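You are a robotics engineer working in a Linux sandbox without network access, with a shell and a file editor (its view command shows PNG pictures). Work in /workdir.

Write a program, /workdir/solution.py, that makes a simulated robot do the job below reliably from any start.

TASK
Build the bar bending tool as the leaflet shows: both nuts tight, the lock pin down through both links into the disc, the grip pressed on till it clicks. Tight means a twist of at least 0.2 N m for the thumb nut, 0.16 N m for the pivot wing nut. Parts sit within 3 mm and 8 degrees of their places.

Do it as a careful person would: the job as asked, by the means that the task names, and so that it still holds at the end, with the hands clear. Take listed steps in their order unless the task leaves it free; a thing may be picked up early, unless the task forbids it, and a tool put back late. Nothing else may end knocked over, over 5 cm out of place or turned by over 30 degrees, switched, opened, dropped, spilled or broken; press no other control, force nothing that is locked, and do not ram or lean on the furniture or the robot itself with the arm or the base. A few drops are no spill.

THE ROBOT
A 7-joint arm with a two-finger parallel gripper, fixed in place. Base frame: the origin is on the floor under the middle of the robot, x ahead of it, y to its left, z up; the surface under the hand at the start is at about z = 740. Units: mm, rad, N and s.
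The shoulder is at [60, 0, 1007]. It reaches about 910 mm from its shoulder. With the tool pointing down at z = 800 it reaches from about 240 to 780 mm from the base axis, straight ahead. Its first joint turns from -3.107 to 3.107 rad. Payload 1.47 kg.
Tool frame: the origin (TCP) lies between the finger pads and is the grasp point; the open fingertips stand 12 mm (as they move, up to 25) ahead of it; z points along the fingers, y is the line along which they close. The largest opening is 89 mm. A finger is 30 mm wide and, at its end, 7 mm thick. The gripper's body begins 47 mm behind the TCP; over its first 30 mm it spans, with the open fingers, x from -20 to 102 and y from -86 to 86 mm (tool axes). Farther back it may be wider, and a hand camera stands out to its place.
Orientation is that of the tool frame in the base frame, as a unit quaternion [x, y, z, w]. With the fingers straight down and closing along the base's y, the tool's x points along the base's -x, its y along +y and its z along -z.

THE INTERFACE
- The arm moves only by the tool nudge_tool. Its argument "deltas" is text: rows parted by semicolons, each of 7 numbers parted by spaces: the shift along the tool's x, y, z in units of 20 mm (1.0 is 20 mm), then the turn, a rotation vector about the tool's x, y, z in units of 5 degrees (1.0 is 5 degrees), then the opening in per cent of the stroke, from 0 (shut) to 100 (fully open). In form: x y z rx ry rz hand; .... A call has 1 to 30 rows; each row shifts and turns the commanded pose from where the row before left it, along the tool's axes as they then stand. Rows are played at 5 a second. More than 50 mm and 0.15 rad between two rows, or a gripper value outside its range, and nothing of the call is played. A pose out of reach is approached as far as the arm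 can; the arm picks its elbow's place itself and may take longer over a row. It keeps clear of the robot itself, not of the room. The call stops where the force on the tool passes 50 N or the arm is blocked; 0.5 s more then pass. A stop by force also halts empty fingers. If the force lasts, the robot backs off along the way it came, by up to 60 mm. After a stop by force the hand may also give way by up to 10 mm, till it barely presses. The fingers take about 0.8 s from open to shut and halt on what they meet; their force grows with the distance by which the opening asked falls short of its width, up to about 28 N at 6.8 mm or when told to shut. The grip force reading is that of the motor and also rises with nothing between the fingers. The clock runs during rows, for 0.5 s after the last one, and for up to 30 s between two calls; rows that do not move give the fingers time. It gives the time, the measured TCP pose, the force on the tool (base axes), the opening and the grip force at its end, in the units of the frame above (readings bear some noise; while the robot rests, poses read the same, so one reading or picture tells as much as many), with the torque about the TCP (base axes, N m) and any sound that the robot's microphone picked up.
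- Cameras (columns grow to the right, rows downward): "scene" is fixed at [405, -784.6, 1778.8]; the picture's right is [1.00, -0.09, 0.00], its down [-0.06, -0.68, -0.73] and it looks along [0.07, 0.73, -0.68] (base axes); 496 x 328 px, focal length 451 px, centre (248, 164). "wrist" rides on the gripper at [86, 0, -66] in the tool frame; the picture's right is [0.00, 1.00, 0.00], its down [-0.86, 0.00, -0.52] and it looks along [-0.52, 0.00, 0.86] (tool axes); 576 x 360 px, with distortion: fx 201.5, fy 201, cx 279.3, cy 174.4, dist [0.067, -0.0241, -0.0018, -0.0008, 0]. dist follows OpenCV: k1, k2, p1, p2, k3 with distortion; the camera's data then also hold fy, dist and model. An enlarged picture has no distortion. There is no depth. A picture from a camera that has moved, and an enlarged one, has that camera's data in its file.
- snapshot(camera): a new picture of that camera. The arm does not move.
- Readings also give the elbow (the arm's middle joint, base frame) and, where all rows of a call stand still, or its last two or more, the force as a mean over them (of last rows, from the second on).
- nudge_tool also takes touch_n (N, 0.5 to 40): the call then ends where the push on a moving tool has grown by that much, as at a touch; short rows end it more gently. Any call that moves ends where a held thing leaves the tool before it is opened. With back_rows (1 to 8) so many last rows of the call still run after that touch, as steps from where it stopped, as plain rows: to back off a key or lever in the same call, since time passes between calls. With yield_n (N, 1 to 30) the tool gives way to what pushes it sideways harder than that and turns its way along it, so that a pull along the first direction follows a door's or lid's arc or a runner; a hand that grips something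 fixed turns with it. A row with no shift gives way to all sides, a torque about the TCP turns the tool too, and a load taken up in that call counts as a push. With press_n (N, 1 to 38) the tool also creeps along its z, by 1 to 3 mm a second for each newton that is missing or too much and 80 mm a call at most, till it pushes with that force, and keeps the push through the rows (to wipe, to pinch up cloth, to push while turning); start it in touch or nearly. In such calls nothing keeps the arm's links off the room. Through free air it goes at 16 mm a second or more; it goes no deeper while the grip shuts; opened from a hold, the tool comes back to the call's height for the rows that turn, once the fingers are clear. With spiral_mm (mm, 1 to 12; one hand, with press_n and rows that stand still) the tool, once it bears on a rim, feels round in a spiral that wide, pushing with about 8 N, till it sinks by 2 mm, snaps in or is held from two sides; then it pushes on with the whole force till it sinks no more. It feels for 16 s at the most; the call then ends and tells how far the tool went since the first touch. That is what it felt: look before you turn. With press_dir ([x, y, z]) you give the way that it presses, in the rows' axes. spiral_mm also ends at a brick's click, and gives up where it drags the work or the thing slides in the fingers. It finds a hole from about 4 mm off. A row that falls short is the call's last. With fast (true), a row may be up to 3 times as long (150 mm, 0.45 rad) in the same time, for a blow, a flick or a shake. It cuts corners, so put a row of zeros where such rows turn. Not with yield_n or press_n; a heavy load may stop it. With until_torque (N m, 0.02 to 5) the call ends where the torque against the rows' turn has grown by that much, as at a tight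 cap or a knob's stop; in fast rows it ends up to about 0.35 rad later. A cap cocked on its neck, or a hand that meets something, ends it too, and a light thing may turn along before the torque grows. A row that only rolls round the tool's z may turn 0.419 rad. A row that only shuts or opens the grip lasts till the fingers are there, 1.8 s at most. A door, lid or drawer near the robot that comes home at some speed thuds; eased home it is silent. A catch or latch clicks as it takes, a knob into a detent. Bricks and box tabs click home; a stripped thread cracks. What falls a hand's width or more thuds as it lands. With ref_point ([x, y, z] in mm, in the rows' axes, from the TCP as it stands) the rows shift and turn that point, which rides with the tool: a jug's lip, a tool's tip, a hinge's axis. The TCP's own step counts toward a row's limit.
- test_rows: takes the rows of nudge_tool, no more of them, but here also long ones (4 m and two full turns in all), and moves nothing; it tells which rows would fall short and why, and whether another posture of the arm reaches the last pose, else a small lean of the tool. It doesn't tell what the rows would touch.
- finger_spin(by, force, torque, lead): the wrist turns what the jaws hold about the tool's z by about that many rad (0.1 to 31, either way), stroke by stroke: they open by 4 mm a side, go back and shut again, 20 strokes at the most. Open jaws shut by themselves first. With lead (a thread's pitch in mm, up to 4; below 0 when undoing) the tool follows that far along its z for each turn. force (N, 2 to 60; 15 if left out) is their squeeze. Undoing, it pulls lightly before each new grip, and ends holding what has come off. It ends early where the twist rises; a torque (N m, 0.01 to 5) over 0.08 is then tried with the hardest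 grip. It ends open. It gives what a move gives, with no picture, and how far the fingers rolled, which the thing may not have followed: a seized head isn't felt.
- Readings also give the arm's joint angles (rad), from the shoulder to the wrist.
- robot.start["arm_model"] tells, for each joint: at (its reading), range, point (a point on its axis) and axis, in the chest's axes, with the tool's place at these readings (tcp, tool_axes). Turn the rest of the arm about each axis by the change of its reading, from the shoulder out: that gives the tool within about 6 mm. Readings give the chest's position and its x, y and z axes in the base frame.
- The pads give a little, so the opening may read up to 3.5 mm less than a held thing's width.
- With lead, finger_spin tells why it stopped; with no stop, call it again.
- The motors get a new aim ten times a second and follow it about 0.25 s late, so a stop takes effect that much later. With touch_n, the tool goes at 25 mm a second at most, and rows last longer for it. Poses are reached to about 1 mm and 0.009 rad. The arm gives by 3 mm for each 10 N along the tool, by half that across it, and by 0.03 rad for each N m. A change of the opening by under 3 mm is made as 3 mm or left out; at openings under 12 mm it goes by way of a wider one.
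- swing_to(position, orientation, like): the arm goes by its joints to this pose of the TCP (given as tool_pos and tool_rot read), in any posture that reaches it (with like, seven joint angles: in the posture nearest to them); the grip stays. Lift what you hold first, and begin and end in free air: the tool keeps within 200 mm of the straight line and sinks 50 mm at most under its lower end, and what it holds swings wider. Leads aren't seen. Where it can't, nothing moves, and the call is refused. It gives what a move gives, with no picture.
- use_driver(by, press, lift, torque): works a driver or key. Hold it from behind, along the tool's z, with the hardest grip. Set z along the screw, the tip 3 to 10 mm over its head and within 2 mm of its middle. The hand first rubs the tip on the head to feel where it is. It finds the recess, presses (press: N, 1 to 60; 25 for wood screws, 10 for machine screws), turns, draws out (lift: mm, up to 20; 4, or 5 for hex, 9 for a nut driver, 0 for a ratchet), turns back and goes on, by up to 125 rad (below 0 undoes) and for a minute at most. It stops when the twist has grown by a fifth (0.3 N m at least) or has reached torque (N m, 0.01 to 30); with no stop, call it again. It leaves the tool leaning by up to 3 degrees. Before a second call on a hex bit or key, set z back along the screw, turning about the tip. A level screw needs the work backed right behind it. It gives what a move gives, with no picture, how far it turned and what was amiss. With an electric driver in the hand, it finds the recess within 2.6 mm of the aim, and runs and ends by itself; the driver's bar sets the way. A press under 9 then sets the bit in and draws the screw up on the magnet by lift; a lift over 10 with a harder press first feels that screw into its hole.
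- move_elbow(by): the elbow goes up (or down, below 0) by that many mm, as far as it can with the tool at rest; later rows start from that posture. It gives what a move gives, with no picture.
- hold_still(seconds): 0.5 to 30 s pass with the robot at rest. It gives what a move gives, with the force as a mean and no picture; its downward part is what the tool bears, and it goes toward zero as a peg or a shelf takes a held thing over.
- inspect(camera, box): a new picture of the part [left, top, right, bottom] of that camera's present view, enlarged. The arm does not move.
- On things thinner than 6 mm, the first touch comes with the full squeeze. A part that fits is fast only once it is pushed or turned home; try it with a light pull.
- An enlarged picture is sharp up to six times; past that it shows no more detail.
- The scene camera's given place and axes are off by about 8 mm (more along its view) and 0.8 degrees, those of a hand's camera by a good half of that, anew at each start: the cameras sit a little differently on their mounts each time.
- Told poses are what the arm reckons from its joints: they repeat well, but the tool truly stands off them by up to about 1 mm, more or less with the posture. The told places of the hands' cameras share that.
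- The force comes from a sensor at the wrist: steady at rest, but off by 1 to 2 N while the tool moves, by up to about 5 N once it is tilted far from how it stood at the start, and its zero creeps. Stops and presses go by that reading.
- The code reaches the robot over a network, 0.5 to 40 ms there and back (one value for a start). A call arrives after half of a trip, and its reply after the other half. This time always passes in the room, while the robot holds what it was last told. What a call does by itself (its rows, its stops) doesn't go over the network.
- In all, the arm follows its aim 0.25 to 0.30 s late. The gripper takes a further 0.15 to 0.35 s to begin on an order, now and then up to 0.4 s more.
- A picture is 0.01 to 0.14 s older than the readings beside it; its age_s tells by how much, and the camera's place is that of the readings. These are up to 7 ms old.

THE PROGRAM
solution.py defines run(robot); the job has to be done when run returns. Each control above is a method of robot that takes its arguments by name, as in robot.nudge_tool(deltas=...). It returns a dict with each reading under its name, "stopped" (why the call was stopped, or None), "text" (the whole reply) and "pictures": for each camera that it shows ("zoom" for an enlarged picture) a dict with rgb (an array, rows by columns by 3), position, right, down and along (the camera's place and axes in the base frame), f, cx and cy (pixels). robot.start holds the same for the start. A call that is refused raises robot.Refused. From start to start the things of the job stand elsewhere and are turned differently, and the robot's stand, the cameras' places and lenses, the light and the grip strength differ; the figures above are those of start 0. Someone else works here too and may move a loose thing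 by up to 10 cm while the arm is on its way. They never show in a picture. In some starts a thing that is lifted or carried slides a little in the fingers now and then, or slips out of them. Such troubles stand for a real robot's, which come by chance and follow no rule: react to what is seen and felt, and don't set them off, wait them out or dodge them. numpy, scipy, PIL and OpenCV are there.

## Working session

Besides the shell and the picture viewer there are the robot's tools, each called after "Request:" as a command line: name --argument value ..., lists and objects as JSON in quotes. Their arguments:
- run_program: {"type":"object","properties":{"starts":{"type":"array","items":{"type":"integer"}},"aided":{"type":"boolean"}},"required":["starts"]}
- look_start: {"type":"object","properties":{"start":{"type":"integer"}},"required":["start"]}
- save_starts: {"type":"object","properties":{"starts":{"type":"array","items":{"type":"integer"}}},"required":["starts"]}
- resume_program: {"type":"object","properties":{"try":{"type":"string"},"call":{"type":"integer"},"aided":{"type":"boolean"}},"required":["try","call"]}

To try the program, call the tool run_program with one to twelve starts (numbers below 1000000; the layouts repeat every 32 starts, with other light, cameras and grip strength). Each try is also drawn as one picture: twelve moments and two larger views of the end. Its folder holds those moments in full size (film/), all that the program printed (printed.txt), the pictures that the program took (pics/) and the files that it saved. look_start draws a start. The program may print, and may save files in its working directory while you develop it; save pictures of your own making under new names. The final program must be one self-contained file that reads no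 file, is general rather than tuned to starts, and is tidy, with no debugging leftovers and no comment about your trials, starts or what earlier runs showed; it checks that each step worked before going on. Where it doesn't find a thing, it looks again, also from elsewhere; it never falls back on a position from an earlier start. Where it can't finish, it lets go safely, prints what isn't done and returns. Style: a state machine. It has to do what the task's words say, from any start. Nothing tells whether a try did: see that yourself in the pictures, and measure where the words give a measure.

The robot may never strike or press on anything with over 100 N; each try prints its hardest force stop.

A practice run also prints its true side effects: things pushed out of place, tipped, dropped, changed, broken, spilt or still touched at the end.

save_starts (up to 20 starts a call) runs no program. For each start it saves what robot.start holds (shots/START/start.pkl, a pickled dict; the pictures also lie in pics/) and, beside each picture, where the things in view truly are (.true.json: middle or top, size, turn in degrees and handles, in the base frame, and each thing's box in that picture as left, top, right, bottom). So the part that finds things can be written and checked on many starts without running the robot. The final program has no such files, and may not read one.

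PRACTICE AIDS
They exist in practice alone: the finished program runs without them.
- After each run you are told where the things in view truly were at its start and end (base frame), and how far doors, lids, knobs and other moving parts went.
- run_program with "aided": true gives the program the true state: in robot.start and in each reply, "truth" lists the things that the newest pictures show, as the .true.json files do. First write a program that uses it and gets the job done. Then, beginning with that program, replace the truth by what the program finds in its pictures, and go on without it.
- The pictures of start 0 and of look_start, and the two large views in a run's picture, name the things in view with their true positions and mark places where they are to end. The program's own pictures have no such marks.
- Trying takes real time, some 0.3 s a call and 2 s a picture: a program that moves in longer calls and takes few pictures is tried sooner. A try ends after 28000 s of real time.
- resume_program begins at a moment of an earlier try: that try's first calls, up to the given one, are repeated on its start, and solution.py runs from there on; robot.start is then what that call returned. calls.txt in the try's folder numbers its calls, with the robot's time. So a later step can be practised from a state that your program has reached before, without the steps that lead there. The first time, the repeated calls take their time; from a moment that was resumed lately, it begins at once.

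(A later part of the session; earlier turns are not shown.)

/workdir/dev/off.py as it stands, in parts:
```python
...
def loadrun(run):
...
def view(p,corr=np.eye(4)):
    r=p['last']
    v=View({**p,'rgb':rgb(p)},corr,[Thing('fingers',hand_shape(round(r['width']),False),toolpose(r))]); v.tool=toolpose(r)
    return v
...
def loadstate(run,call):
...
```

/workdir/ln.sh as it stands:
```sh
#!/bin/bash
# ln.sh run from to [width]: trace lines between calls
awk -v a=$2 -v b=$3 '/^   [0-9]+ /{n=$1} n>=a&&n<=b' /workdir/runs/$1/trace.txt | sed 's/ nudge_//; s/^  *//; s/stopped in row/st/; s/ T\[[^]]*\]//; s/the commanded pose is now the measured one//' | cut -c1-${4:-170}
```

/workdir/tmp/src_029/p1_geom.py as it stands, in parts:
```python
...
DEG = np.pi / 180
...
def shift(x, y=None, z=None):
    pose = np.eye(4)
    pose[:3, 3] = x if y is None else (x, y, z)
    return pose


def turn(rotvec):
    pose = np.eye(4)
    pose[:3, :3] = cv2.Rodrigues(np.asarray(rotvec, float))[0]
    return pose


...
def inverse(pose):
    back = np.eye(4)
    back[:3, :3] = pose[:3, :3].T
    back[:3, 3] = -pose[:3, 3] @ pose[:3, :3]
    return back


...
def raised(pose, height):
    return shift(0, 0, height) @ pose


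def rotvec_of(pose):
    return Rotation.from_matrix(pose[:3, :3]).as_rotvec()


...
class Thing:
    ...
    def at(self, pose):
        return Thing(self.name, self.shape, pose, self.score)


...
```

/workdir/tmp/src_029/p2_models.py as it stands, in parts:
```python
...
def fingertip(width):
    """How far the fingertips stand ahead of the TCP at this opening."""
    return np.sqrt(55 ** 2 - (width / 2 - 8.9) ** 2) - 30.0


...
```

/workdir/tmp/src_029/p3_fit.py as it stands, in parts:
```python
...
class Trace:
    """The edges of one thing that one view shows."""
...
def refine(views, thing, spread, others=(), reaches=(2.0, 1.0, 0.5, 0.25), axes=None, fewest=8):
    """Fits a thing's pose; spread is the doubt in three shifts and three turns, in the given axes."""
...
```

```bash
cd /workdir && cat > tmp/h.py <<'E'
exec(open('/workdir/dev/off.py').read())
j=loadstate('033_start52',267); start,log,pics=loadrun('033_start52'); v=view(pics[102],j.arm.correction)
part,pads=j.held.at(v.tool@j.held.pose), v.tool@shift(0,0,fingertip(28)-10)
fewest = max(len(Trace(v, part, ()).points), 8)
def fitted(aside, down, pitch):
    start = part.at(raised(pads @ shift(aside * X) @ turn(pitch * Y) @ inverse(pads) @ part.pose, -down))
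    return refine([v], start, (2, 1, 2, 0.01, 0.05, 0.01), axes=pads, fewest=fewest)
for p in np.arange(-1.0,0.1,0.1):
    print('%.1f'%p,' '.join('%.2f/%.0f'%(f[1],rotvec_of(inverse(v.tool)@f[0].pose@inverse(j.held.pose))[1]/DEG) for f in (fitted(a,d,p) for a in (0,-4,4) for d in (0,4))))
E
python3 tmp/h.py; ./ln.sh 033_start77 441 445 260; ./ln.sh 033_start79 405 412 160;  ./ln.sh 033_start79 562 572 260; ./ln.sh 033_start71 268 272 160
```

```text
-1.0 0.19/-57 0.19/-58 0.19/-56 0.20/-56 0.18/-56 0.32/-57
-0.9 0.20/-50 0.28/-48 0.21/-49 0.29/-46 0.19/-52 0.34/-49
-0.8 0.25/-42 0.32/-44 0.28/-45 0.30/-44 0.30/-49 0.41/-47
-0.7 0.25/-41 0.31/-42 0.25/-40 0.28/-39 0.39/-44 0.45/-43
-0.6 0.21/-35 0.43/-41 0.23/-35 0.28/-37 0.18/-37 0.26/-37
-0.5 0.28/-28 0.34/-31 0.27/-27 0.33/-31 0.26/-31 0.34/-29
-0.4 0.27/-23 0.36/-26 0.29/-25 0.30/-26 0.18/-25 0.37/-27
-0.3 0.28/-18 0.32/-23 0.28/-20 0.27/-19 0.25/-22 0.29/-21
-0.2 0.28/-15 0.32/-14 0.30/-13 0.29/-16 0.26/-15 0.23/-16
-0.1 0.29/-9 0.30/-10 0.15/-7 0.29/-8 0.22/-9 0.24/-12
-0.0 0.18/-2 0.31/-5 0.17/-0 0.30/-3 0.16/-4 0.21/-4
441 t773.7 n8  p[483.2,-140.4,889.6] F[0.4,0.3,0.3] w34.4/0.2 j7 1.19 
== CHECK 16 thrust washer @441
442 pic 157
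check 0.84 [-0.   -0.11 -0.46] -0.00
== CHOOSE 17 wing nut @442
443 t776.8 n17  p[423.7,-490.4,905.6] F[0.3,0.0,0.2] w0.0/22.3 j7 -0.415 out of reach,approached as far as the arm can: row 12 (row 12: joint 1 at its end (1 is at the shoulder); short by 17.0 mm and 0.017 rad)
444 t777.7 move_e n1 {by: 150} p[423.3,-490.0,905.4] F[0.3,-0.1,0.3] w0.0/22.8 j7 -0.408 out of reach,approached as far as the arm can: row 1
!! CHOOSE the hand did not get to its place (out of reach)
== RECOVER 17 wing nut @444
445 t779.1 n4  p[423.5,-489.5,930.3] F[0.3,0.0,0.2] w0.0/22.8 j7 -0.382 
== REVIEW 17 wing nut @445
405 t726.9 n15 {touch_n: 5} p[66.1,-711.0,765.3] F[-0.5,0.6,0.5] w38.1/0.0 j7 0.023 
406 t728.3 n1  p[66.1,-711.1,765.7] F[-0.5,0.5,0.7] w27.9/27.9 j7 0.023 
407 t730.1 n6  p[65.8,-710.8,810.7] F[-0.4,0.8,-1.9] w27.9/28.2 j7 0.017 
408 pic 152
in hand 0.78 [-0.19 -0.05 -0.12] [-0.    0.11  0.03]
== ALIGN 15 lever link @408
!! ALIGN there is no clear way for the hand
== RECOVER 15 lever link @408
409 t737.1 n14 {touch_n: 20} p[65.9,-710.9,870.8] F[-0.7,0.8,-2.2] w27.9/27.7 j7 0.012 
== ALIGN 15 lever link @409
410 t743.8 n30  p[206.7,-456.2,867.4] F[-0.8,0.8,-1.6] w27.9/28.1 j7 -2.019 
411 t744.6 n1  p[206.4,-456.3,867.4] F[-0.6,0.7,-1.8] w27.9/27.8 j7 -2.018 
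412 t745.5 n2  p[205.8,-455.1,861.6] F[-0.6,0.6,-2.1] w27.9/27.6 j7 -2.019 
562 t1001.6 n6  p[156.4,-346.3,814.2] F[-0.3,0.7,-0.1] w19.5/27.6 j7 1.934 
563 pic 177
in hand 0.77 [-0.05 -0.28  0.26] [-0.19 -0.68  0.36]
== ALIGN 18 lock pin @563
564 t1002.8 move_e n1 {by: 150} p[157.2,-346.9,814.9] F[-0.3,0.7,-0.2] w19.5/28.0 j7 2.232 out of reach,approached as far as the arm can: row 1
565 t1005.4 n24  p[188.7,-372.0,855.2] F[-0.1,0.3,-0.3] w19.5/27.3 j7 0.578 out of reach,approached as far as the arm can: row 9 (row 9: joint 1 at its end (1 is at the shoulder); short by 4.0 mm and 0.07 rad)
566 t1006.4 move_e n1 {by: 150} p[188.5,-371.6,855.2] F[-0.1,0.6,0.0] w19.5/28.1 j7 0.627 out of reach,approached as far as the arm can: row 1
!! ALIGN the hand did not get to its place (out of reach)
== RECOVER 18 lock pin @566
567 t1010.1 n16 {touch_n: 20} p[188.7,-371.7,929.8] F[0.0,0.3,-0.2] w19.5/27.9 j7 0.66 
== ALIGN 18 lock pin @567
568 t1011.5 move_e n1 {by: 150} p[188.5,-371.6,929.7] F[-0.1,0.5,0.0] w19.5/27.3 j7 1.126 out of reach,approached as far as the arm can: row 1
569 t1012.7 n14  p[193.0,-376.4,928.6] F[-0.2,0.3,0.1] w19.5/28.0 j7 0.764 out of reach,approached as far as the arm can: row 2 (row 2: joint 1 at its end (1 is at the shoulder); short by 6.0 mm and 0.087 rad)
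570 t1013.6 move_e n1 {by: 150} p[192.8,-376.2,928.4] F[-0.1,0.4,0.0] w19.5/28.0 j7 0.766 out of reach,approached as far as the arm can: row 1
!! ALIGN the hand did not get to its place (out of reach)
== RECOVER 18 lock pin @570
571 t1014.6 n2 {touch_n: 20} p[193.1,-376.3,930.4] F[-0.2,0.3,-0.2] w19.5/28.3 j7 0.766 
== PUT_ASIDE 18 lock pin @571
572 t1015.5 move_e n1 {by: 150} p[193.1,-376.2,930.3] F[-0.2,0.5,-0.1] w19.5/27.9 j7 0.791 out of reach,approached as far as the arm can: row 1
268 pic 97
seen [349. 165. 744.] ['lever link/1/0 0.85', 'lever link/1/0 0.60', 'lever handle/1/0 0.21', 'lever handle/1/0 0.21']
second 0.85
plan True 2.28 [70.    0.   26.14] [ 0.  0. -1.]
== TAKE 8 lever link @268
269 t439.1 n13  p[341.9,166.7,811.4] F[0.4,-0.5,0.0] w38.1/0.0 j7 1.152 
270 pic 98
hover 0.84 [-0.16  0.12  0.  ]
271 t442.3 n15 {touch_n: 5} p[341.5,168.0,772.2] F[0.1,-0.3,0.9] w38.1/0.3 j7 1.0 st 13 TOUCH
!! TAKE the fingers met something beside the lever link
== RECOVER 8 lever link @271
272 t444.6 n9  p[341.7,167.9,848.1] F[0.6,-0.5,0.1] w38.1/0.1 j7 1.19 
== REVIEW 8 lever link @272
```

```bash
cd /workdir && ls && wc -l src/*.py && cat mk.sh && cat dev/tail.py && cat src/p5_arm.py
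```

```text
dev
ev.sh
ln.sh
mk.sh
pics
runs
shots
sm.sh
solution.py
src
start0
tmp
tr.sh
   270 src/p1_geom.py
   244 src/p2_models.py
   134 src/p3_fit.py
   283 src/p4_see.py
   226 src/p5_arm.py
   299 src/p6_bench.py
   190 src/p7_plan.py
   410 src/p8_job.py
  2056 total
#!/bin/bash
# mk.sh STOP [run call]
cd /workdir; cat src/p*.py $X dev/tail.py > solution.py; echo "_STOP=${1:-99}; _FROM=('$2',${3:-0})" >> solution.py; python3 -B -c "import solution"; python3 dev/lint.py


# ---- development harness
import os as _os, pickle as _pk, time as _time, traceback as _tb
class _Rec:
    def __init__(s,robot):
        s.r=robot; s.start=robot.start; s.Refused=robot.Refused; s.log=[]; s.n=0; s.f=open('trace.txt','w'); s.t=0
    def __getattr__(s,name):
        def call(**k):
            try: r=getattr(s.r,name)(**k)
            except s.Refused as e:
                s.log.append((name,k,str(e))); s.f.write(f'   REFUSED {name} {e}\n'); raise
            c=dict(r); c['pictures']={}
            for cam,p in (r.get('pictures') or {}).items():
                s.n+=1; c['pictures'][cam]={**p,'rgb':f'{s.n:03d}_{cam}.png'}
            s.log.append((name,k,c))
            if 'tool_pos' in r:
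                s.t=r['time_s']
                extra=[l for l in r['text'].split('\n') if l.split(':')[0] not in ('time_s','tool_pos','tool_rot','contact_force','ft_torque','width','finger_force','joint angles','elbow','chest position','chest axes') and not l.startswith('joints allow')]
                o={a:(round(b,2) if isinstance(b,float) else b) for a,b in k.items() if a not in('deltas','press_dir')}
                s.f.write(f"   {len(s.log)+s.first} t{r['time_s']} {name[:6]} n{k.get('deltas','').count(';')+1} {o or ''} p{r['tool_pos']} F{r['contact_force']} T{r['ft_torque']} w{r['width']}/{r['finger_force']} j7 {r['joint angles'][6]} {' | '.join(l for l in extra if not l.startswith('mean force'))}\n".replace(": the force on the tool changed by as much as was asked"," TOUCH").replace("; the commanded pose now lies on the row's line, as far along as the tool got","").replace(', ',',').replace("'",''))
            else: s.f.write(f'   {len(s.log)+s.first} pic {s.n}\n')
            s.f.flush()
            return r
        return call
_run=run
_rec=None
_SH={**{k:v.shape for k,v in KINDS.items()},'base':BASE,'rack':RACK,'leaflet':LEAFLET,'wall':WALL,**{'K'+k:v for k,v in KINDS.items()},**{f'S{i}':s for i,s in enumerate(STEPS)}}
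def _plain(o):
    for k,v in _SH.items():
        if o is v: return ('ref',k)
    if isinstance(o,Thing): return ('thing',o.name,_plain(o.shape),o.pose,o.score)
    if isinstance(o,Shape): return ('shape',o.prisms[0].half) if len(o.prisms)==1 else ('ref','grip')
    if isinstance(o,Plan): return ('plan',{k:_plain(v) for k,v in vars(o).items()})
    if isinstance(o,list): return ('list',[_plain(x) for x in o])
    if isinstance(o,(int,float,np.ndarray,np.floating,str,dict,type(None))): return ('val',o)
    return None
def _unplain(p):
    if p[0]=='ref': return _SH[p[1]]
    if p[0]=='thing': return Thing(p[1],_unplain(p[2]),p[3],p[4])
    if p[0]=='shape': return Shape(block('black',2*p[1][0],2*p[1][1],0,30))
    if p[0]=='plan': return Plan(**{k:_unplain(v) for k,v in p[1].items()})
    if p[0]=='list': return [_unplain(x) for x in p[1] if x]
    return p[1]
def dbg(*a,hook=None):
    with np.printoptions(precision=2,suppress=True,linewidth=200):
        _rec.f.write(' '.join(f'{x:.2f}' if isinstance(x,(float,np.floating)) else str(x) for x in a)+(f' @{len(_rec.log)+_rec.first}' if hook else '')+'\n'); _rec.f.flush()
    if hook:
        job=hook[0]
        _rec.states[len(_rec.log)+_rec.first]=[{k:_plain(v) for k,v in vars(o).items()} for o in (job,job.arm,job.bench)]+[hook[1].name]
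        if len(job.bench.done)>=_STOP or _os.path.exists('/workdir/STOP'): raise KeyboardInterrupt
def run(robot):
    global _rec
    _rec=_Rec(robot); _rec.states={}; _rec.first=0; t=_time.time(); c=_time.process_time()
    try:
        if 'wrist' not in (robot.start.get('pictures') or {}):
            _rec.first=_FROM[1]
            saved=_pk.load(open(f'/workdir/runs/{_FROM[0]}/states.pkl','rb'))[_FROM[1]]
            _rec.start={**saved[1]['reply'][1],'pictures':{'wrist':saved[1]['lens'][1]}}
            job=Job(_rec)
            for o,d in zip((job,job.arm,job.bench),saved):
                for k,v in d.items():
                    if v: setattr(o,k,_unplain(v))
            job.run(State[saved[3]])
        else: _run(_rec)
    except KeyboardInterrupt: pass
    except Exception:
        dbg(_tb.format_exc()); print(_tb.format_exc()[-200:])
    finally:
        _pk.dump((_rec.start,_rec.log),open('log.pkl','wb')); _pk.dump(_rec.states,open('states.pkl','wb'))
        dbg('real',_time.time()-t,'cpu',_time.process_time()-c,'pics',_rec.n)
# ---------------------------------------------------------------- clearance and paths

class Setback(Exception):
    """A step did not go as meant."""


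class Room:
    """What stands in the way of the hand and of what it holds."""

    def __init__(self, things):
        self.things = list(things)
        self.middles = np.reshape([thing.middle for thing in self.things], (-1, 3))
        self.radii = np.array([thing.shape.radius for thing in self.things])
        self.bodies = [Bodies([thing]) for thing in self.things]
        self.skeletons = [thing.skeleton for thing in self.things]
        self.tall = Bodies([thing for thing in self.things if thing.shape in (LEAFLET, WALL)])

    def gap(self, mover, enough=25.0):
        """The mover's distance from the nearest thing, counted up to 'enough'."""
        body, points, gap = Bodies([mover]), mover.skeleton, enough
        for k in np.flatnonzero(body.distance(self.middles) < self.radii + enough):
            skeleton = self.skeletons[k]
            near = ((points > skeleton.min(0) - gap) & (points < skeleton.max(0) + gap)).all(1)
            if near.any() or skeleton[:, 2].max() > points[:, 2].min() - gap:
                gap = min(self.bodies[k].distance(points[near]).min(initial=gap), body.distance(skeleton).min())
            if gap < 0:
                break
        return gap

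    def hand_gap(self, pose, width, enough=25.0):
        _, wrist, forearm = posture(pose)
        if self.tall.distance(wrist - np.outer((0, 80, 160, 240), forearm)).min() < 80:
            return -1.0
        hand = Thing("hand", hand_shape(round(width)), pose)
        points, on_body = hand.skeleton, hand.shape.skeleton[:, 2] < -45
        return min(self.gap(hand, enough), self.tall.distance(points).min() - 4, points[on_body, 2].min() - TABLE_Z - 4)

    def passable(self, poses, width, held=None, margin=10.0):
        return all(self.hand_gap(pose, width, margin) >= margin
                   and (held is None or self.gap(held.at(pose @ held.pose), margin) >= margin) for pose in poses)

    def sidestep(self, pose, width, held):
        """The pose farthest from the tall things that a short, clear, level step reaches."""
        hand = Thing("hand", hand_shape(round(width)), pose)
        steps = [shift(length * level(angle * DEG)) @ pose for length, angle in product((80, 40), range(0, 360, 20))]
        steps.sort(key=lambda step: -self.tall.distance(hand.at(step).skeleton).min())
        return next((step for step in steps if posture(step, 1)[0] and self.passable(glide(pose, step, 8), width, held, 1.0)), pose)

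    def overpass(self, start, end, width, held):
        """The corners of a way up, across as low and straight as is clear, and down; None if there is none."""
        def waypoint(pose, rise, pull):
            twist, tilt = twist_and_tilt(pose)
            spare = np.clip(norm((pose[:3, 3] - SHOULDER)[:2]) - 430, -pull, pull)
            rise = max(min(start[2, 3], end[2, 3]) + rise - pose[2, 3], 0)
            point = pose[:3, 3] + rise * Z - spare * level(azimuth(pose[:3, 3]))
            return [raised(pose, rise)] + [tool_pose(point, np.clip(twist, -2.1, 2.1), tilt * (1 - pull / 300))] * (pull > 0)

        detours = sorted(product((0, 20, 40, 70, 110, 180, 280), (0, 120, 300), (0, 120, 300)), key=lambda d: 3 * d[0] + d[1] + d[2])
        for margin, (rise, pull_start, pull_end) in product((10.0, 1.5), detours):
            corners = waypoint(start, rise, pull_start) + waypoint(end, rise, pull_end)[::-1]
            across = np.array([pose for a, b in zip(corners, corners[1:]) for pose in glide(a, b, 10 + margin)])
            within_reach = posture(across, 1)[0][3:].all() and not (rise and overstretched(corners[0]))
            if within_reach and self.passable([*across[::-4], corners[0], *across], width, held, margin):
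                return [start, *corners, end]
        return None

    def route(self, start, end, width, held=None):
        """Tool poses from start to end; where they are cramped, the way begins or ends with a step aside."""
        for aside in product((False, True), repeat=2):
            first, last = (self.sidestep(pose, width, held) if step else pose for pose, step in zip((start, end), aside))
            corners = self.overpass(first, last, width, held)
            if corners:
                corners = [start, *corners, end]
                return [pose for a, b in zip(corners, corners[1:]) if not np.allclose(a, b) for pose in (*glide(a, b), b)]
        raise Setback("there is no clear way for the hand")


def glide(start, end, stride=32.0):
    """Poses along a straight line, the wrist turning the way that its range allows."""
    (twist0, tilt0), (twist1, tilt1) = twist_and_tilt(start), twist_and_tilt(end)
    way, spin = end[:3, 3] - start[:3, 3], twist1 - twist0 + wrap(azimuth(end[:3, 3]) - azimuth(start[:3, 3]))
    count = int(max(norm(way) / stride, (abs(spin) + norm(tilt1 - tilt0)) / 0.13)) + 1
    upright = turn((twist0 + azimuth(start[:3, 3])) * Z) @ FLIP
    return [shift(start[:3, 3] + share * way) @ turn(tilt0 + share * (tilt1 - tilt0)) @ turn(share * spin * Z) @ upright
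            for share in np.arange(1, count + 1) / count]


def line(start, end, stride, swing=0.1):
    """Poses along a straight line, turning the short way."""
    way, rotvec = end[:3, 3] - start[:3, 3], rotvec_of(inverse(start) @ end)
    count = int(max(norm(way) / stride, norm(rotvec) / swing)) + 1
    return [shift(share * way) @ start @ turn(share * rotvec) for share in np.arange(1, count + 1) / count]


# ---------------------------------------------------------------- the arm and its camera

class Arm:
    """Keeps track of the commanded pose, as the robot takes only steps from it."""

    def __init__(self, robot):
        self.robot = robot
        self.lens = robot.start["pictures"]["wrist"]
        self.correction, self.clicked = np.eye(4), False
        self.note(robot.start)
        self.aim, self.opening = self.pose, self.width

    def note(self, reply):
        self.reply = reply
        self.pose = shift(reply["tool_pos"]) @ turn(Rotation.from_quat(reply["tool_rot"]).as_rotvec())
        self.force, self.torque = np.array(reply["contact_force"]), np.array(reply["ft_torque"])
        self.width, self.squeeze, self.last_joint = reply["width"], reply["finger_force"], reply["joint angles"][6]
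        self.give = self.pose[:3, :3] @ (self.force @ self.pose[:3, :3] * (0.15, 0.15, 0.3))
        self.clicked |= any(sound in str(reply.get("heard")) for sound in ("click", "snap"))

    def play(self, poses, **options):
        """Runs through the poses; gives the reason if the robot stopped on the way."""
        for first in range(0, len(poses), 30):
            path, rows = [self.aim, *poses[first:first + 30]], []
            for last, pose in zip(path, path[1:]):
                step = inverse(last) @ pose
                row = *step[:3, 3] / 20, *rotvec_of(step) / (5 * DEG), np.clip(100 * self.opening / FULL_OPENING, 0, 100)
                rows.append(" ".join(f"{number:.5f}" for number in row))
            self.note(self.robot.nudge_tool(deltas="; ".join(rows), **options))
            self.aim = path[-1]
            stopped = self.reply["stopped"] or "out of reach" * ("out of reach" in self.reply["text"])
            if stopped:
                passed = [pose for a, b in zip(path, path[1:]) for pose in line(a, b, 0.3, 0.005)]
                self.aim = min(passed, key=lambda pose: norm(((pose - self.pose) * (50, 50, 50, 1)).ravel()))
            self.reckon()
            if stopped:
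                return stopped.split(";")[0]
        return None

    def reckon(self):
        """Draws the aim toward the measured pose: a little within the arm's play, and wholly beyond it."""
        slip, skew = (self.pose - self.aim)[:3, 3] - self.give, rotvec_of(inverse(self.aim) @ self.pose)
        self.aim = shift(slip * np.where(abs(slip) > 1.7, 1, 0.2)) @ self.aim @ turn(skew * np.where(abs(skew) > 0.02, 1, 0.2))

    def move(self, pose, stride=20.0, rest=0, **options):
        return self.play(line(self.aim, pose, stride) + [pose] * rest, **options)

    def roll(self, angle, swing, sink=0.0, **options):
        shares = np.linspace(0, 1, int(abs(angle) / swing) + 2)[1:]
        return self.play([self.aim @ shift(share * sink * Z) @ turn(share * angle * Z) for share in shares], **options)

    def unwind(self, most):
        """Rolls the wrist back till it is at most that far from the middle of its range."""
        if abs(self.last_joint) > most:
            self.roll(np.clip(self.last_joint, -most, most) - self.last_joint, 0.3)

    def press(self, force, rows=4, way=np.zeros(3), **options):
        """Pushes straight down with that force, at rest or going along a level way."""
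        self.play([shift(way * (k + 1) / rows) @ self.aim for k in range(rows)], press_n=force, press_dir=list(-self.aim[2, :3]), **options)
        self.aim = shift(-self.give) @ self.pose

    def lower(self, pose, touch, slow_at=()):
        """Sinks to the pose or to a touch of that force; slowly at the end and round the given heights."""
        height, poses = self.aim[2, 3] - pose[2, 3], []
        while height > 0:
            careful = height < 6 or any(-3 < pose[2, 3] + height - z < 6 for z in slow_at)
            height = max(height - (1.2 if careful else 3.5), 0)
            poses.append(raised(pose, height))
        return self.play(poses, touch_n=touch)

    def wait(self, rows=2):
        self.play([self.aim] * rows)

    def set_opening(self, width):
        self.opening = width
        self.wait(1)

    def rise(self, height, stride=10, **options):
        """Goes straight up, as far as the arm reaches; gives the reason if something holds the hand back."""
        while height > 10 and overstretched(raised(self.aim, height)):
            height -= 5
        self.move(raised(self.aim, height), stride, rest=1, **options)
        return self.reply["stopped"]

    def keep_elbow_up(self):
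        if abs(np.sin(self.reply["joint angles"][1]) * np.sin(self.reply["joint angles"][2])) > 0.35:
            self.note(self.robot.move_elbow(by=150))
            self.aim = self.pose

    def travel(self, pose, room, held=None):
        self.keep_elbow_up()
        stopped = self.play(room.route(self.aim, pose, max(self.width, self.opening), held) + [pose])
        self.keep_elbow_up()
        if not stopped and norm(self.pose[:3, 3] - pose[:3, 3]) > 3:
            stopped = self.move(pose, 5, rest=1)
        if stopped or norm(self.pose[:3, 3] - pose[:3, 3]) > 8:
            raise Setback(f"the hand did not get to its place ({stopped or 'out of reach'})")

    def picture(self, box=None):
        rows, columns = self.lens["rgb"].shape[:2]
        reply = self.robot.inspect(camera="wrist", box=box or [0, 0, columns, rows])
        fingers = Thing("fingers", hand_shape(round(self.width), False), self.pose)
        return View(reply["pictures"]["zoom"], self.correction, [fingers])

    def look_at(self, points, margin=8.0):
        """A picture enlarged on the points, with that many mm round them."""
        local = apply(inverse(self.pose @ CAMERA_MOUNT @ self.correction), np.reshape(points, (-1, 3)))
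        flat = np.concatenate([local[:, :2] - margin, local[:, :2] + margin]) / np.tile(np.maximum(local[:, 2:], 20), (2, 1))
        square = np.minimum((flat ** 2).sum(1, keepdims=True), 2)
        bent = flat * (1 + self.lens["dist"][0] * square + self.lens["dist"][1] * square ** 2)
        full = np.array(self.lens["rgb"].shape[1::-1])
        pixels = np.clip(bent * self.lens["f"] + (self.lens["cx"], self.lens["cy"]), 0, full)
        size = full * max((np.ptp(pixels, axis=0) / full).max(), 1 / 6)
        corner = np.clip((pixels.min(0) + pixels.max(0) - size) / 2, 0, full - size)
        return self.picture([int(number) for number in (*corner, *corner + size)])

    def go_and_see(self, point, room, distance, slant=np.zeros(3)):
        """Brings the camera over the point, as nearly along Z + slant as reach and room allow; False if they do not."""
        outward, options, self.opening = level(azimuth(point)), [], 0
        twist_now = twist_and_tilt(self.aim)[0]
        for twist, lean, sight in product(np.arange(-120, 121, 30) * DEG, (0, 0.25, 0.5), (0.1, 0.25, 0.45)):
            pose = tool_pose(point, twist, lean * np.cross(outward, Z))
            back = pose[:3, :3] @ (np.sin(sight), 0, -np.cos(sight))
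            pose[:3, 3] += distance * back - pose[:3, :3] @ CAMERA_MOUNT[:3, 3]
            options.append((norm(back - unit(Z + slant)) + 0.08 * abs(twist - twist_now) + 1.2 * abs(sight - max(0.25, min(norm(slant), 0.45))), pose))
        for _, pose in sorted(options, key=lambda option: option[0]):
            if pose[2, 3] > TABLE_Z + 110 and posture(pose)[0] and room.hand_gap(pose, self.opening) >= 20:
                self.travel(pose, room)
                return True
        return False
```

```bash
cd /workdir && sed -n 1,420p src/p8_job.py
```

```text
# ---------------------------------------------------------------- the job

SETBACKS_PER_STEP, DETOURS_PER_STEP, PECKS = 11, 10, 12


class State(Enum):
    SET_UP = auto()
    CHOOSE = auto()
    SEARCH = auto()
    DRAG = auto()
    TAKE = auto()
    PUT_ASIDE = auto()
    ALIGN = auto()
    INSERT = auto()
    THREAD = auto()
    TIGHTEN = auto()
    PRESS = auto()
    STRAIGHTEN = auto()
    CHECK = auto()
    RECOVER = auto()
    REVIEW = auto()
    FINISH = auto()
    END = auto()


class Job:
    """One method for each state; it does that state's work and gives the next state."""

    def __init__(self, robot):
        self.robot = robot
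        self.arm = Arm(robot)
        self.bench = Bench(self.arm)
        self.part = self.plan = self.held = self.twin = self.last_seen = None
        self.ready = False
        self.most_done = self.setbacks = self.detours = self.vain_tries = 0

    def run(self, state=State.SET_UP):
        while state is not State.END:
            dbg('==', state.name, *([STEPS.index(self.step), self.step.kind.name] if self.bench.to_do else [20]), hook=(self, state))
            try:
                state = getattr(self, state.name.lower())()
            except (Setback, self.robot.Refused) as trouble:
                dbg('!!', state.name, trouble)
                self.setbacks += 1
                if state is State.FINISH:
                    state = State.END
                else:
                    state = State.RECOVER if self.setbacks <= SETBACKS_PER_STEP else State.FINISH

    # ------------------------------------------------------------ states

    def set_up(self):
        arm, bench = self.arm, self.bench
        arm.opening = 0
        arm.move(raised(arm.aim, max(TABLE_Z + 310 - arm.aim[2, 3], 0)))
        arm.unwind(1)
        near = find_pattern(View(self.robot.start["pictures"]["scene"]), (400, 0), 700, TABLE_Z + 16, base_pattern)[0][:3, 3]
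        aside = 50 * level(2.4 * self.setbacks) * (self.setbacks > 0)
        bench.find_fixtures(near, aside)
        bench.find_base(near)
        bench.calibrate()
        bench.find_fixtures(near, aside)
        self.ready = True
        list(bench.survey())
        return State.CHOOSE

    def choose(self):
        """Picks a part for the next step, makes sure of it and plans how to move it."""
        if not self.bench.to_do:
            return State.FINISH
        bench, step = self.bench, self.step
        seat, centred = bench.seat(step), step.torque > 0
        parts = bench.parts_of(step.kind)
        if not parts:
            return State.SEARCH

        def promise(part):
            plan = plan_transfer(part, [seat], bench.room(part), centred)
            in_the_way = Room([bench.base]).gap(part) < 3
            return 60 * min(part.score, 0.6) - (plan.cost if plan else 15) + 30 * in_the_way * (self.setbacks < 3)

        part = max(parts, key=promise) if parts[1:] else parts[0]
        self.last_seen = part.middle
        part = bench.examine(part)
        if not part or part.name != step.kind.name:
            raise Setback(f"a second look does not show the {step.kind.name}")
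        self.vain_tries = (self.vain_tries + 1) % 4 if self.part and norm(part.middle - self.part.middle) < 4 else 0
        self.part, room = part, bench.room(part)
        at_a_dead_end = self.vain_tries > 1 or self.setbacks >= 4 * (self.detours + 1)
        self.plan = None if at_a_dead_end else plan_transfer(part, [seat], room, centred)
        self.twin = self.plan and inverse(seat) @ self.plan.goal
        if not self.plan:
            self.detours += 1
            if self.detours > DETOURS_PER_STEP:
                raise Setback(f"the {part.name} cannot be grasped as its seat needs")
            self.plan = None if self.vain_tries > 2 else plan_detour(part, seat, room, bench.free_spots(part), centred)
        dbg('plan', self.twin is not None, *([self.plan.cost, self.plan.grasp[:3, 3], self.plan.grasp[:3, 2]] if self.plan else []))
        return State.TAKE if self.plan else State.DRAG

    def search(self):
        """Looks where the part last was, then at doubtful things, then over the whole bench."""
        bench, kind = self.bench, self.step.kind
        slant = 0.35 * level(2.4 * self.setbacks) * (self.setbacks > 1)
        home = bench.rack if kind is STOP_PIN else bench.seated(self.step)
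        for _ in bench.search_near(kind, home.middle if self.last_seen is None else self.last_seen, slant):
            if bench.surplus(kind) >= 0:
                break
        if not bench.parts_of(kind):
            bench.find_fixtures(bench.base.pose[:3, 3], 100 * slant)
            if not any(bench.parts_of(kind) for _ in bench.survey(slant)):
                raise Setback(f"no {kind.name} was found")
        return State.CHOOSE

    def drag(self):
        """Draws a part to where it can be grasped."""
        arm, bench = self.arm, self.bench
        way = plan_drag(self.part, bench.room(self.part))
        if not way:
            raise Setback(f"the hand cannot get at the {self.part.name}")
        arm.travel(raised(way[0], HOVER), bench.room())
        self.look_before_taking(self.part)
        arm.lower(raised(way[0], -4), 4)
        pull = (way[1] - way[0])[:3, 3]
        arm.press(9, rows=int(norm(pull) / 2.7), way=pull)
        self.last_seen = self.part.middle + pull
        arm.rise(HOVER)
        return State.SEARCH

    def take(self):
        arm, bench, plan = self.arm, self.bench, self.plan
        arm.opening = plan.width + SPARE_TO_TAKE
        arm.travel(raised(plan.part.pose @ plan.grasp, HOVER), bench.room(self.part))
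        part = self.look_before_taking(plan.part)
        tool = part.pose @ plan.grasp
        arm.lower(tool, 5)
        if arm.pose[2, 3] > tool[2, 3] + 2.5:
            raise Setback(f"the fingers met something beside the {part.name}")
        arm.set_opening(0)
        if not 0.8 * plan.width - 2.5 < arm.width < plan.width + 2:
            raise Setback(f"the fingers did not close on the {part.name}")
        self.held = part.at(inverse(arm.pose) @ part.pose)
        if self.step.torque and part.pose[2, 2] > 0.9 and norm((part.pose - bench.seat(self.step))[:2, 3]) < 2:
            self.twin = turn(heading((inverse(bench.seat(self.step)) @ part.pose)[:, 0]) * Z)
            return State.THREAD
        arm.rise(HOVER)
        self.see_held()
        return State.PUT_ASIDE if self.twin is None else State.ALIGN

    def put_aside(self):
        arm, goal = self.arm, self.plan.goal
        arm.travel(raised(goal @ inverse(self.held.pose), HOVER), self.bench.room(), self.held)
        self.see_held(0)
        tool = goal @ inverse(self.held.pose)
        arm.lower(raised(tool, -LOOSE_RELEASE - 2), 4, [tool[2, 3]])
        self.last_seen = self.held.at(goal).middle
        self.let_go()
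        return State.REVIEW if self.setbacks else State.SEARCH

    def align(self):
        """Brings the part just over its seat and measures both in the same pictures."""
        arm, bench, step, room = self.arm, self.bench, self.step, self.bench.room()
        arm.travel(raised(self.seated_tool, max(step.entries[0] + 14, HOVER)), room, self.held)
        arm.move(raised(self.seated_tool, step.entries[0] + 10), 10, rest=1)
        view, middle = self.see_held(), self.held.at(bench.seat(step) @ self.twin).middle
        if not bench.refit([view, arm.look_at(middle, 70)], middle, [self.held.at(arm.pose @ self.held.pose)]):
            raise Setback("the base is not as it was")
        if not posture(self.seated_tool, 1)[0] or room.hand_gap(self.seated_tool, arm.width + 3) < -1:
            raise Setback(f"the {step.kind.name} has slid too far in the fingers")
        arm.move(raised(self.seated_tool, step.entries[0] + 3), 10)
        return State.THREAD if step.torque else State.INSERT

    def insert(self):
        """Lowers the part home; a part that has hold of the lever also swings it straight."""
        arm, bench, step = self.arm, self.bench, self.step
        self.feel_down(step.pause)
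        if step.steers and abs(bench.lever) > 0.5 * DEG:
            tool, swings = raised(self.seated_tool, step.pause), np.linspace(0, -bench.lever, int(abs(bench.lever) / 0.01) + 2)
            arm.play([about(bench.base.pose[:3, 3], swing * Z) @ tool for swing in swings], touch_n=20)
            bench.lever = 0.0
        if step.kind is LOCK_PIN:
            self.feel_down(0)
        self.let_go()
        return State.PRESS if step.kind is GRIP else State.CHECK

    def thread(self):
        """Sets the nut lightly on the start of its thread."""
        arm, step, tool = self.arm, self.step, self.seated_tool
        arm.move(raised(tool, 3), 0.4, touch_n=3)
        dbg('touch', (arm.pose - tool)[:3, 3])
        arm.press(4)
        if arm.pose[2, 3] - tool[2, 3] > step.entries[0] - 2:
            arm.press(6, spiral_mm=3)
        dbg('thread', (arm.pose - tool)[:3, 3])
        if arm.pose[2, 3] - tool[2, 3] > step.entries[0] - 1 or not self.holding:
            raise Setback(f"the {step.kind.name} did not find its stud")
        return State.TIGHTEN

    def tighten(self):
        """Runs the nut down stroke by stroke, and draws it up till the wrist feels the twist."""
        arm, step = self.arm, self.step
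        height, self.held = arm.pose[2, 3] - self.seated_tool[2, 3], None
        centred = self.bench.seat(step) @ self.twin @ self.plan.grasp
        notch, clear = np.pi if step.kind.folds else 0.1, 2 * step.kind.shape.skeleton[:, 0].max() + 9
        arm.set_opening(clear)
        arm.move(raised(centred, height), 5)
        for _ in range(24):
            dbg('nut', arm.aim[2, 3] - centred[2, 3])
            idle = arm.torque[2]
            arm.set_opening(0)
            if arm.roll(max(2.5 - arm.last_joint, 0), 0.25, until_torque=0.14) and self.draw_up(idle):
                self.let_go()
                arm.unwind(2)
                return State.CHECK
            arm.set_opening(clear)
            stroke = max((arm.last_joint + 2.6) // notch * notch, 0)
            arm.roll(-stroke, 0.4, sink=min(PITCH * stroke / (2 * np.pi), arm.aim[2, 3] - centred[2, 3] - 1.5))
        raise Setback(f"the {step.kind.name} does not get tight")

    def press(self):
        """Pushes the grip home from above with the shut fingers."""
        arm, bench = self.arm, self.bench
        grip, room = bench.seated(self.step), bench.room()
        top = apply(grip.pose, GRIP.height * Z)
        tools = np.array([tool_pose(top, twist, lean * np.cross(level(azimuth(top)), Z)) @ shift(-fingertip(0) * Z)
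                          for twist, lean in product(np.arange(-150, 151, 30) * DEG, (0, 0.15, 0.3))])
        tool = tools[roomiest(tools, strain(tools, 0), room, 0, np.inf)[1] or 0]
        arm.opening = 0
        arm.travel(raised(tool, HOVER + 15), Room([*room.things, grip.at(raised(grip.pose, HOVER))]))
        arm.lower(tool, 6)
        for force in (20, 30, 38, 38):
            if not arm.clicked:
                arm.press(force, rows=12)
                dbg('press', force, arm.clicked, (arm.pose - tool)[:3, 3])
        arm.rise(HOVER)
        if not arm.clicked:
            raise Setback("the grip did not click")
        return State.STRAIGHTEN

    def straighten(self):
        """Shuts the fingers on the grip where it belongs, which takes up the handle's play."""
        arm, bench = self.arm, self.bench
        bench.lever = bench.handle_play = 0.0
        grip, room = bench.seated(self.step), bench.room()
        width = GRIP.holds[0].width
        tools = np.array([grip.pose @ shift(GRIP.height * Z) @ turn(spin * Z) @ FLIP @ turn((skew, pitch, 0))
                          for spin, skew, pitch in product((0, np.pi), (0, -0.2, 0.2), (0, -0.3, 0.3))])
        best = roomiest(tools, strain(tools, width, 0.1), room, 2 * width, np.inf)[1]
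        if best is not None:
            arm.opening = 2 * width
            arm.travel(raised(tools[best], HOVER), Room([*room.things, grip]))
            if not arm.lower(tools[best], 5):
                arm.set_opening(width - 4)
            self.let_go()
        return State.CHECK

    def check(self):
        """Makes sure by pictures that the part sits in its place, and that the lever still has its other parts."""
        bench, step = self.bench, self.step
        self.last_seen = bench.seated(step).middle
        if not bench.sees_seated(step):
            bench.look_over_work()
            if not bench.confirm(step):
                raise Setback(f"the {step.kind.name} is not seen in its place")
        bench.done.append(step)
        self.last_seen, self.arm.clicked = None, False
        if len(bench.done) > self.most_done:
            self.most_done, self.setbacks, self.detours = len(bench.done), 0, 0
        if step.on_lever:
            bench.look_over_work()
        return State.CHOOSE

    def recover(self):
        """Gets the hand clear and takes the step up again; a part still held is put aside at every second setback."""
        arm, bench = self.arm, self.bench
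        lift = np.clip(TABLE_Z + 190 - arm.aim[2, 3], 0, 75)
        if not self.holding or arm.rise(lift, 5, touch_n=20) or not self.holding:
            self.last_seen = np.r_[arm.pose[:2, 3], TABLE_Z] if self.held else self.last_seen
            self.let_go(lift)
        arm.unwind(2.7)
        if not self.ready:
            return State.SET_UP
        if not self.held:
            return State.REVIEW
        if self.twin is not None and self.setbacks % 2:
            return State.ALIGN
        self.plan.goal, self.twin = plan_set_down(self.held, arm.width, bench.room(), bench.free_spots()), None
        return State.PUT_ASIDE

    def review(self):
        """Looks the work over after a setback: the base or lever may have moved, or the part be on its pin after all."""
        bench = self.bench
        bench.look_over_work()
        if not bench.to_do:
            return State.FINISH
        step, part, seen = self.step, bench.seated(self.step), None
        if self.last_seen is not None and norm((self.last_seen - part.middle)[:2]) < 60:
            bench.look_from_aside(part, level(2.4 * self.setbacks), bench.assembly)
            seen = bench.find_on_seat(step, np.arange(0, step.entries[0], 3))
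        if not seen:
            return State.SEARCH if bench.surplus(step.kind) < 0 else State.CHOOSE
        if step.kind is GRIP:
            return State.STRAIGHTEN if self.arm.clicked else State.PRESS
        if not step.torque and norm(seen.middle - part.middle) < 2.5:
            return State.CHECK
        self.plan = plan_transfer(seen, [part.pose], bench.room(), step.torque > 0)
        if not self.plan:
            raise Setback(f"the hand cannot get at the {part.name}")
        self.part, self.twin = seen, inverse(part.pose) @ self.plan.goal
        return State.TAKE

    def finish(self):
        """Sets down whatever is held, tells what is missing and takes the hand away."""
        missing = [step.kind.name for step in self.bench.to_do]
        print(f"Not done: {', '.join(missing)}." if missing else "The bending tool is built.")
        if self.holding:
            self.arm.lower(raised(self.arm.aim, TABLE_Z - self.arm.aim[2, 3]), 5)
            self.let_go()
        self.arm.rise(np.clip(TABLE_Z + 220 - self.arm.aim[2, 3], 0, 120))
        return State.END

    # ------------------------------------------------------------ what the states share

    @property
    def step(self):
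        return self.bench.to_do[0]

    @property
    def holding(self):
        return self.held is not None and self.arm.width > 3 and self.arm.squeeze > 3

    @property
    def seated_tool(self):
        """The tool's pose when the held part is in its seat."""
        return self.bench.seat(self.step) @ self.twin @ inverse(self.held.pose)

    def look_before_taking(self, part):
        """The part's exact pose, from just over it; from now on it no longer counts as lying there."""
        others = self.bench.neighbours(self.part)
        self.bench.loose = [other for other in self.bench.loose if other is not self.part]
        seen, support = refine([self.arm.look_at(part.skeleton)], part, on_the_level(2, part), others)
        dbg('hover', support, seen.middle - part.middle)
        if support < 0.35:
            raise Setback(f"the {part.name} is not where it was")
        return seen

    def see_held(self, least=0.22):
        """Measures how the part now sits in the fingers; gives the picture."""
        arm = self.arm
        if not self.holding:
            raise Setback(f"the {self.held.name} slipped out of the fingers")
        part, pads = self.held.at(arm.pose @ self.held.pose), arm.pose @ shift(0, 0, fingertip(arm.width) - 10)
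        if part.name == GRIP.name:
            part.shape = grip_shape(arm.width)
        view = arm.look_at(part.skeleton, 12)
        fewest = max(len(Trace(view, part, ()).points), 8)

        def fitted(aside, down, pitch):
            start = part.at(raised(pads @ shift(aside * X) @ turn(pitch * Y) @ inverse(pads) @ part.pose, -down))
            return refine([view], start, (2, 1, 2, 0.01, 0.05, 0.01), axes=pads, fewest=fewest)

        seen, support = fitted(0, 0, 0)
        if support < 0.6:
            dbg('in hand first', support)
            slid = max((fitted(*slide) for slide in product((0, -4, 4), (0, 4, 8), (0, -0.12, 0.12))), key=lambda fit: fit[1])
            seen, support = slid if slid[1] > support + 0.08 else (seen, support)
        dbg('in hand', support, (seen.middle - part.middle) @ arm.pose[:3, :3], rotvec_of(inverse(arm.pose) @ seen.pose @ inverse(self.held.pose)) / DEG)
        if support < least:
            raise Setback(f"the {part.name} is not seen in the fingers")
        self.held = seen.at(inverse(arm.pose) @ seen.pose)
        return view

    def let_go(self, lift=HOVER + 15):
        self.held = None
        if self.arm.opening < self.arm.width - 1:
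            self.arm.set_opening(max(self.arm.width, self.plan.width if self.plan else 0) + SPARE_TO_LET_GO)
        self.arm.rise(lift)

    def draw_up(self, idle):
        """Turns the nut on in small steps; True if it bore well over the twist asked for three steps running."""
        arm, twists = self.arm, [0.0] * 3
        while len(twists) < 40 and np.mean(twists[-3:]) < 1.35 * self.step.torque:
            if arm.last_joint > 2.7:
                return False
            arm.roll(0.02, 0.1)
            twists.append(arm.torque[2] - idle)
        dbg('tight', idle, np.array(twists[3:]))
        return np.convolve(twists, np.ones(3) / 3).max() > 1.2 * self.step.torque

    def feel_down(self, height):
        """Lowers the held part to that height over its seat; one that binds when well on its way may slide the rest.

        Where it catches on a rim, it is lifted and tried a little aside; only then does the hand rub round for the hole."""
        arm, tool = self.arm, raised(self.seated_tool, height)
        entries = [tool[2, 3] - height + entry for entry in self.step.entries]
        for attempt in takewhile(lambda _: self.holding, range(PECKS + 3)):
            if attempt:
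                arm.move(raised(arm.aim, 3))
            aside = 0.5 * np.sqrt(max(attempt - 1, 0)) * level(2.4 * attempt) * (attempt < PECKS)
            arm.lower(shift(aside) @ tool, 8, entries)
            dbg('insert', attempt, (arm.pose - tool)[:3, 3])
            if attempt >= PECKS and arm.pose[2, 3] > tool[2, 3] + 2:
                arm.press(12, spiral_mm=3 + attempt - PECKS)
                dbg('spiral', (arm.pose - tool)[:3, 3])
            if arm.pose[2, 3] <= tool[2, 3] + 2 or attempt and arm.pose[2, 3] < entries[-1] - 12:
                return
        raise Setback(f"the {self.held.name} does not go home")


def run(robot):
    Job(robot).run()
```

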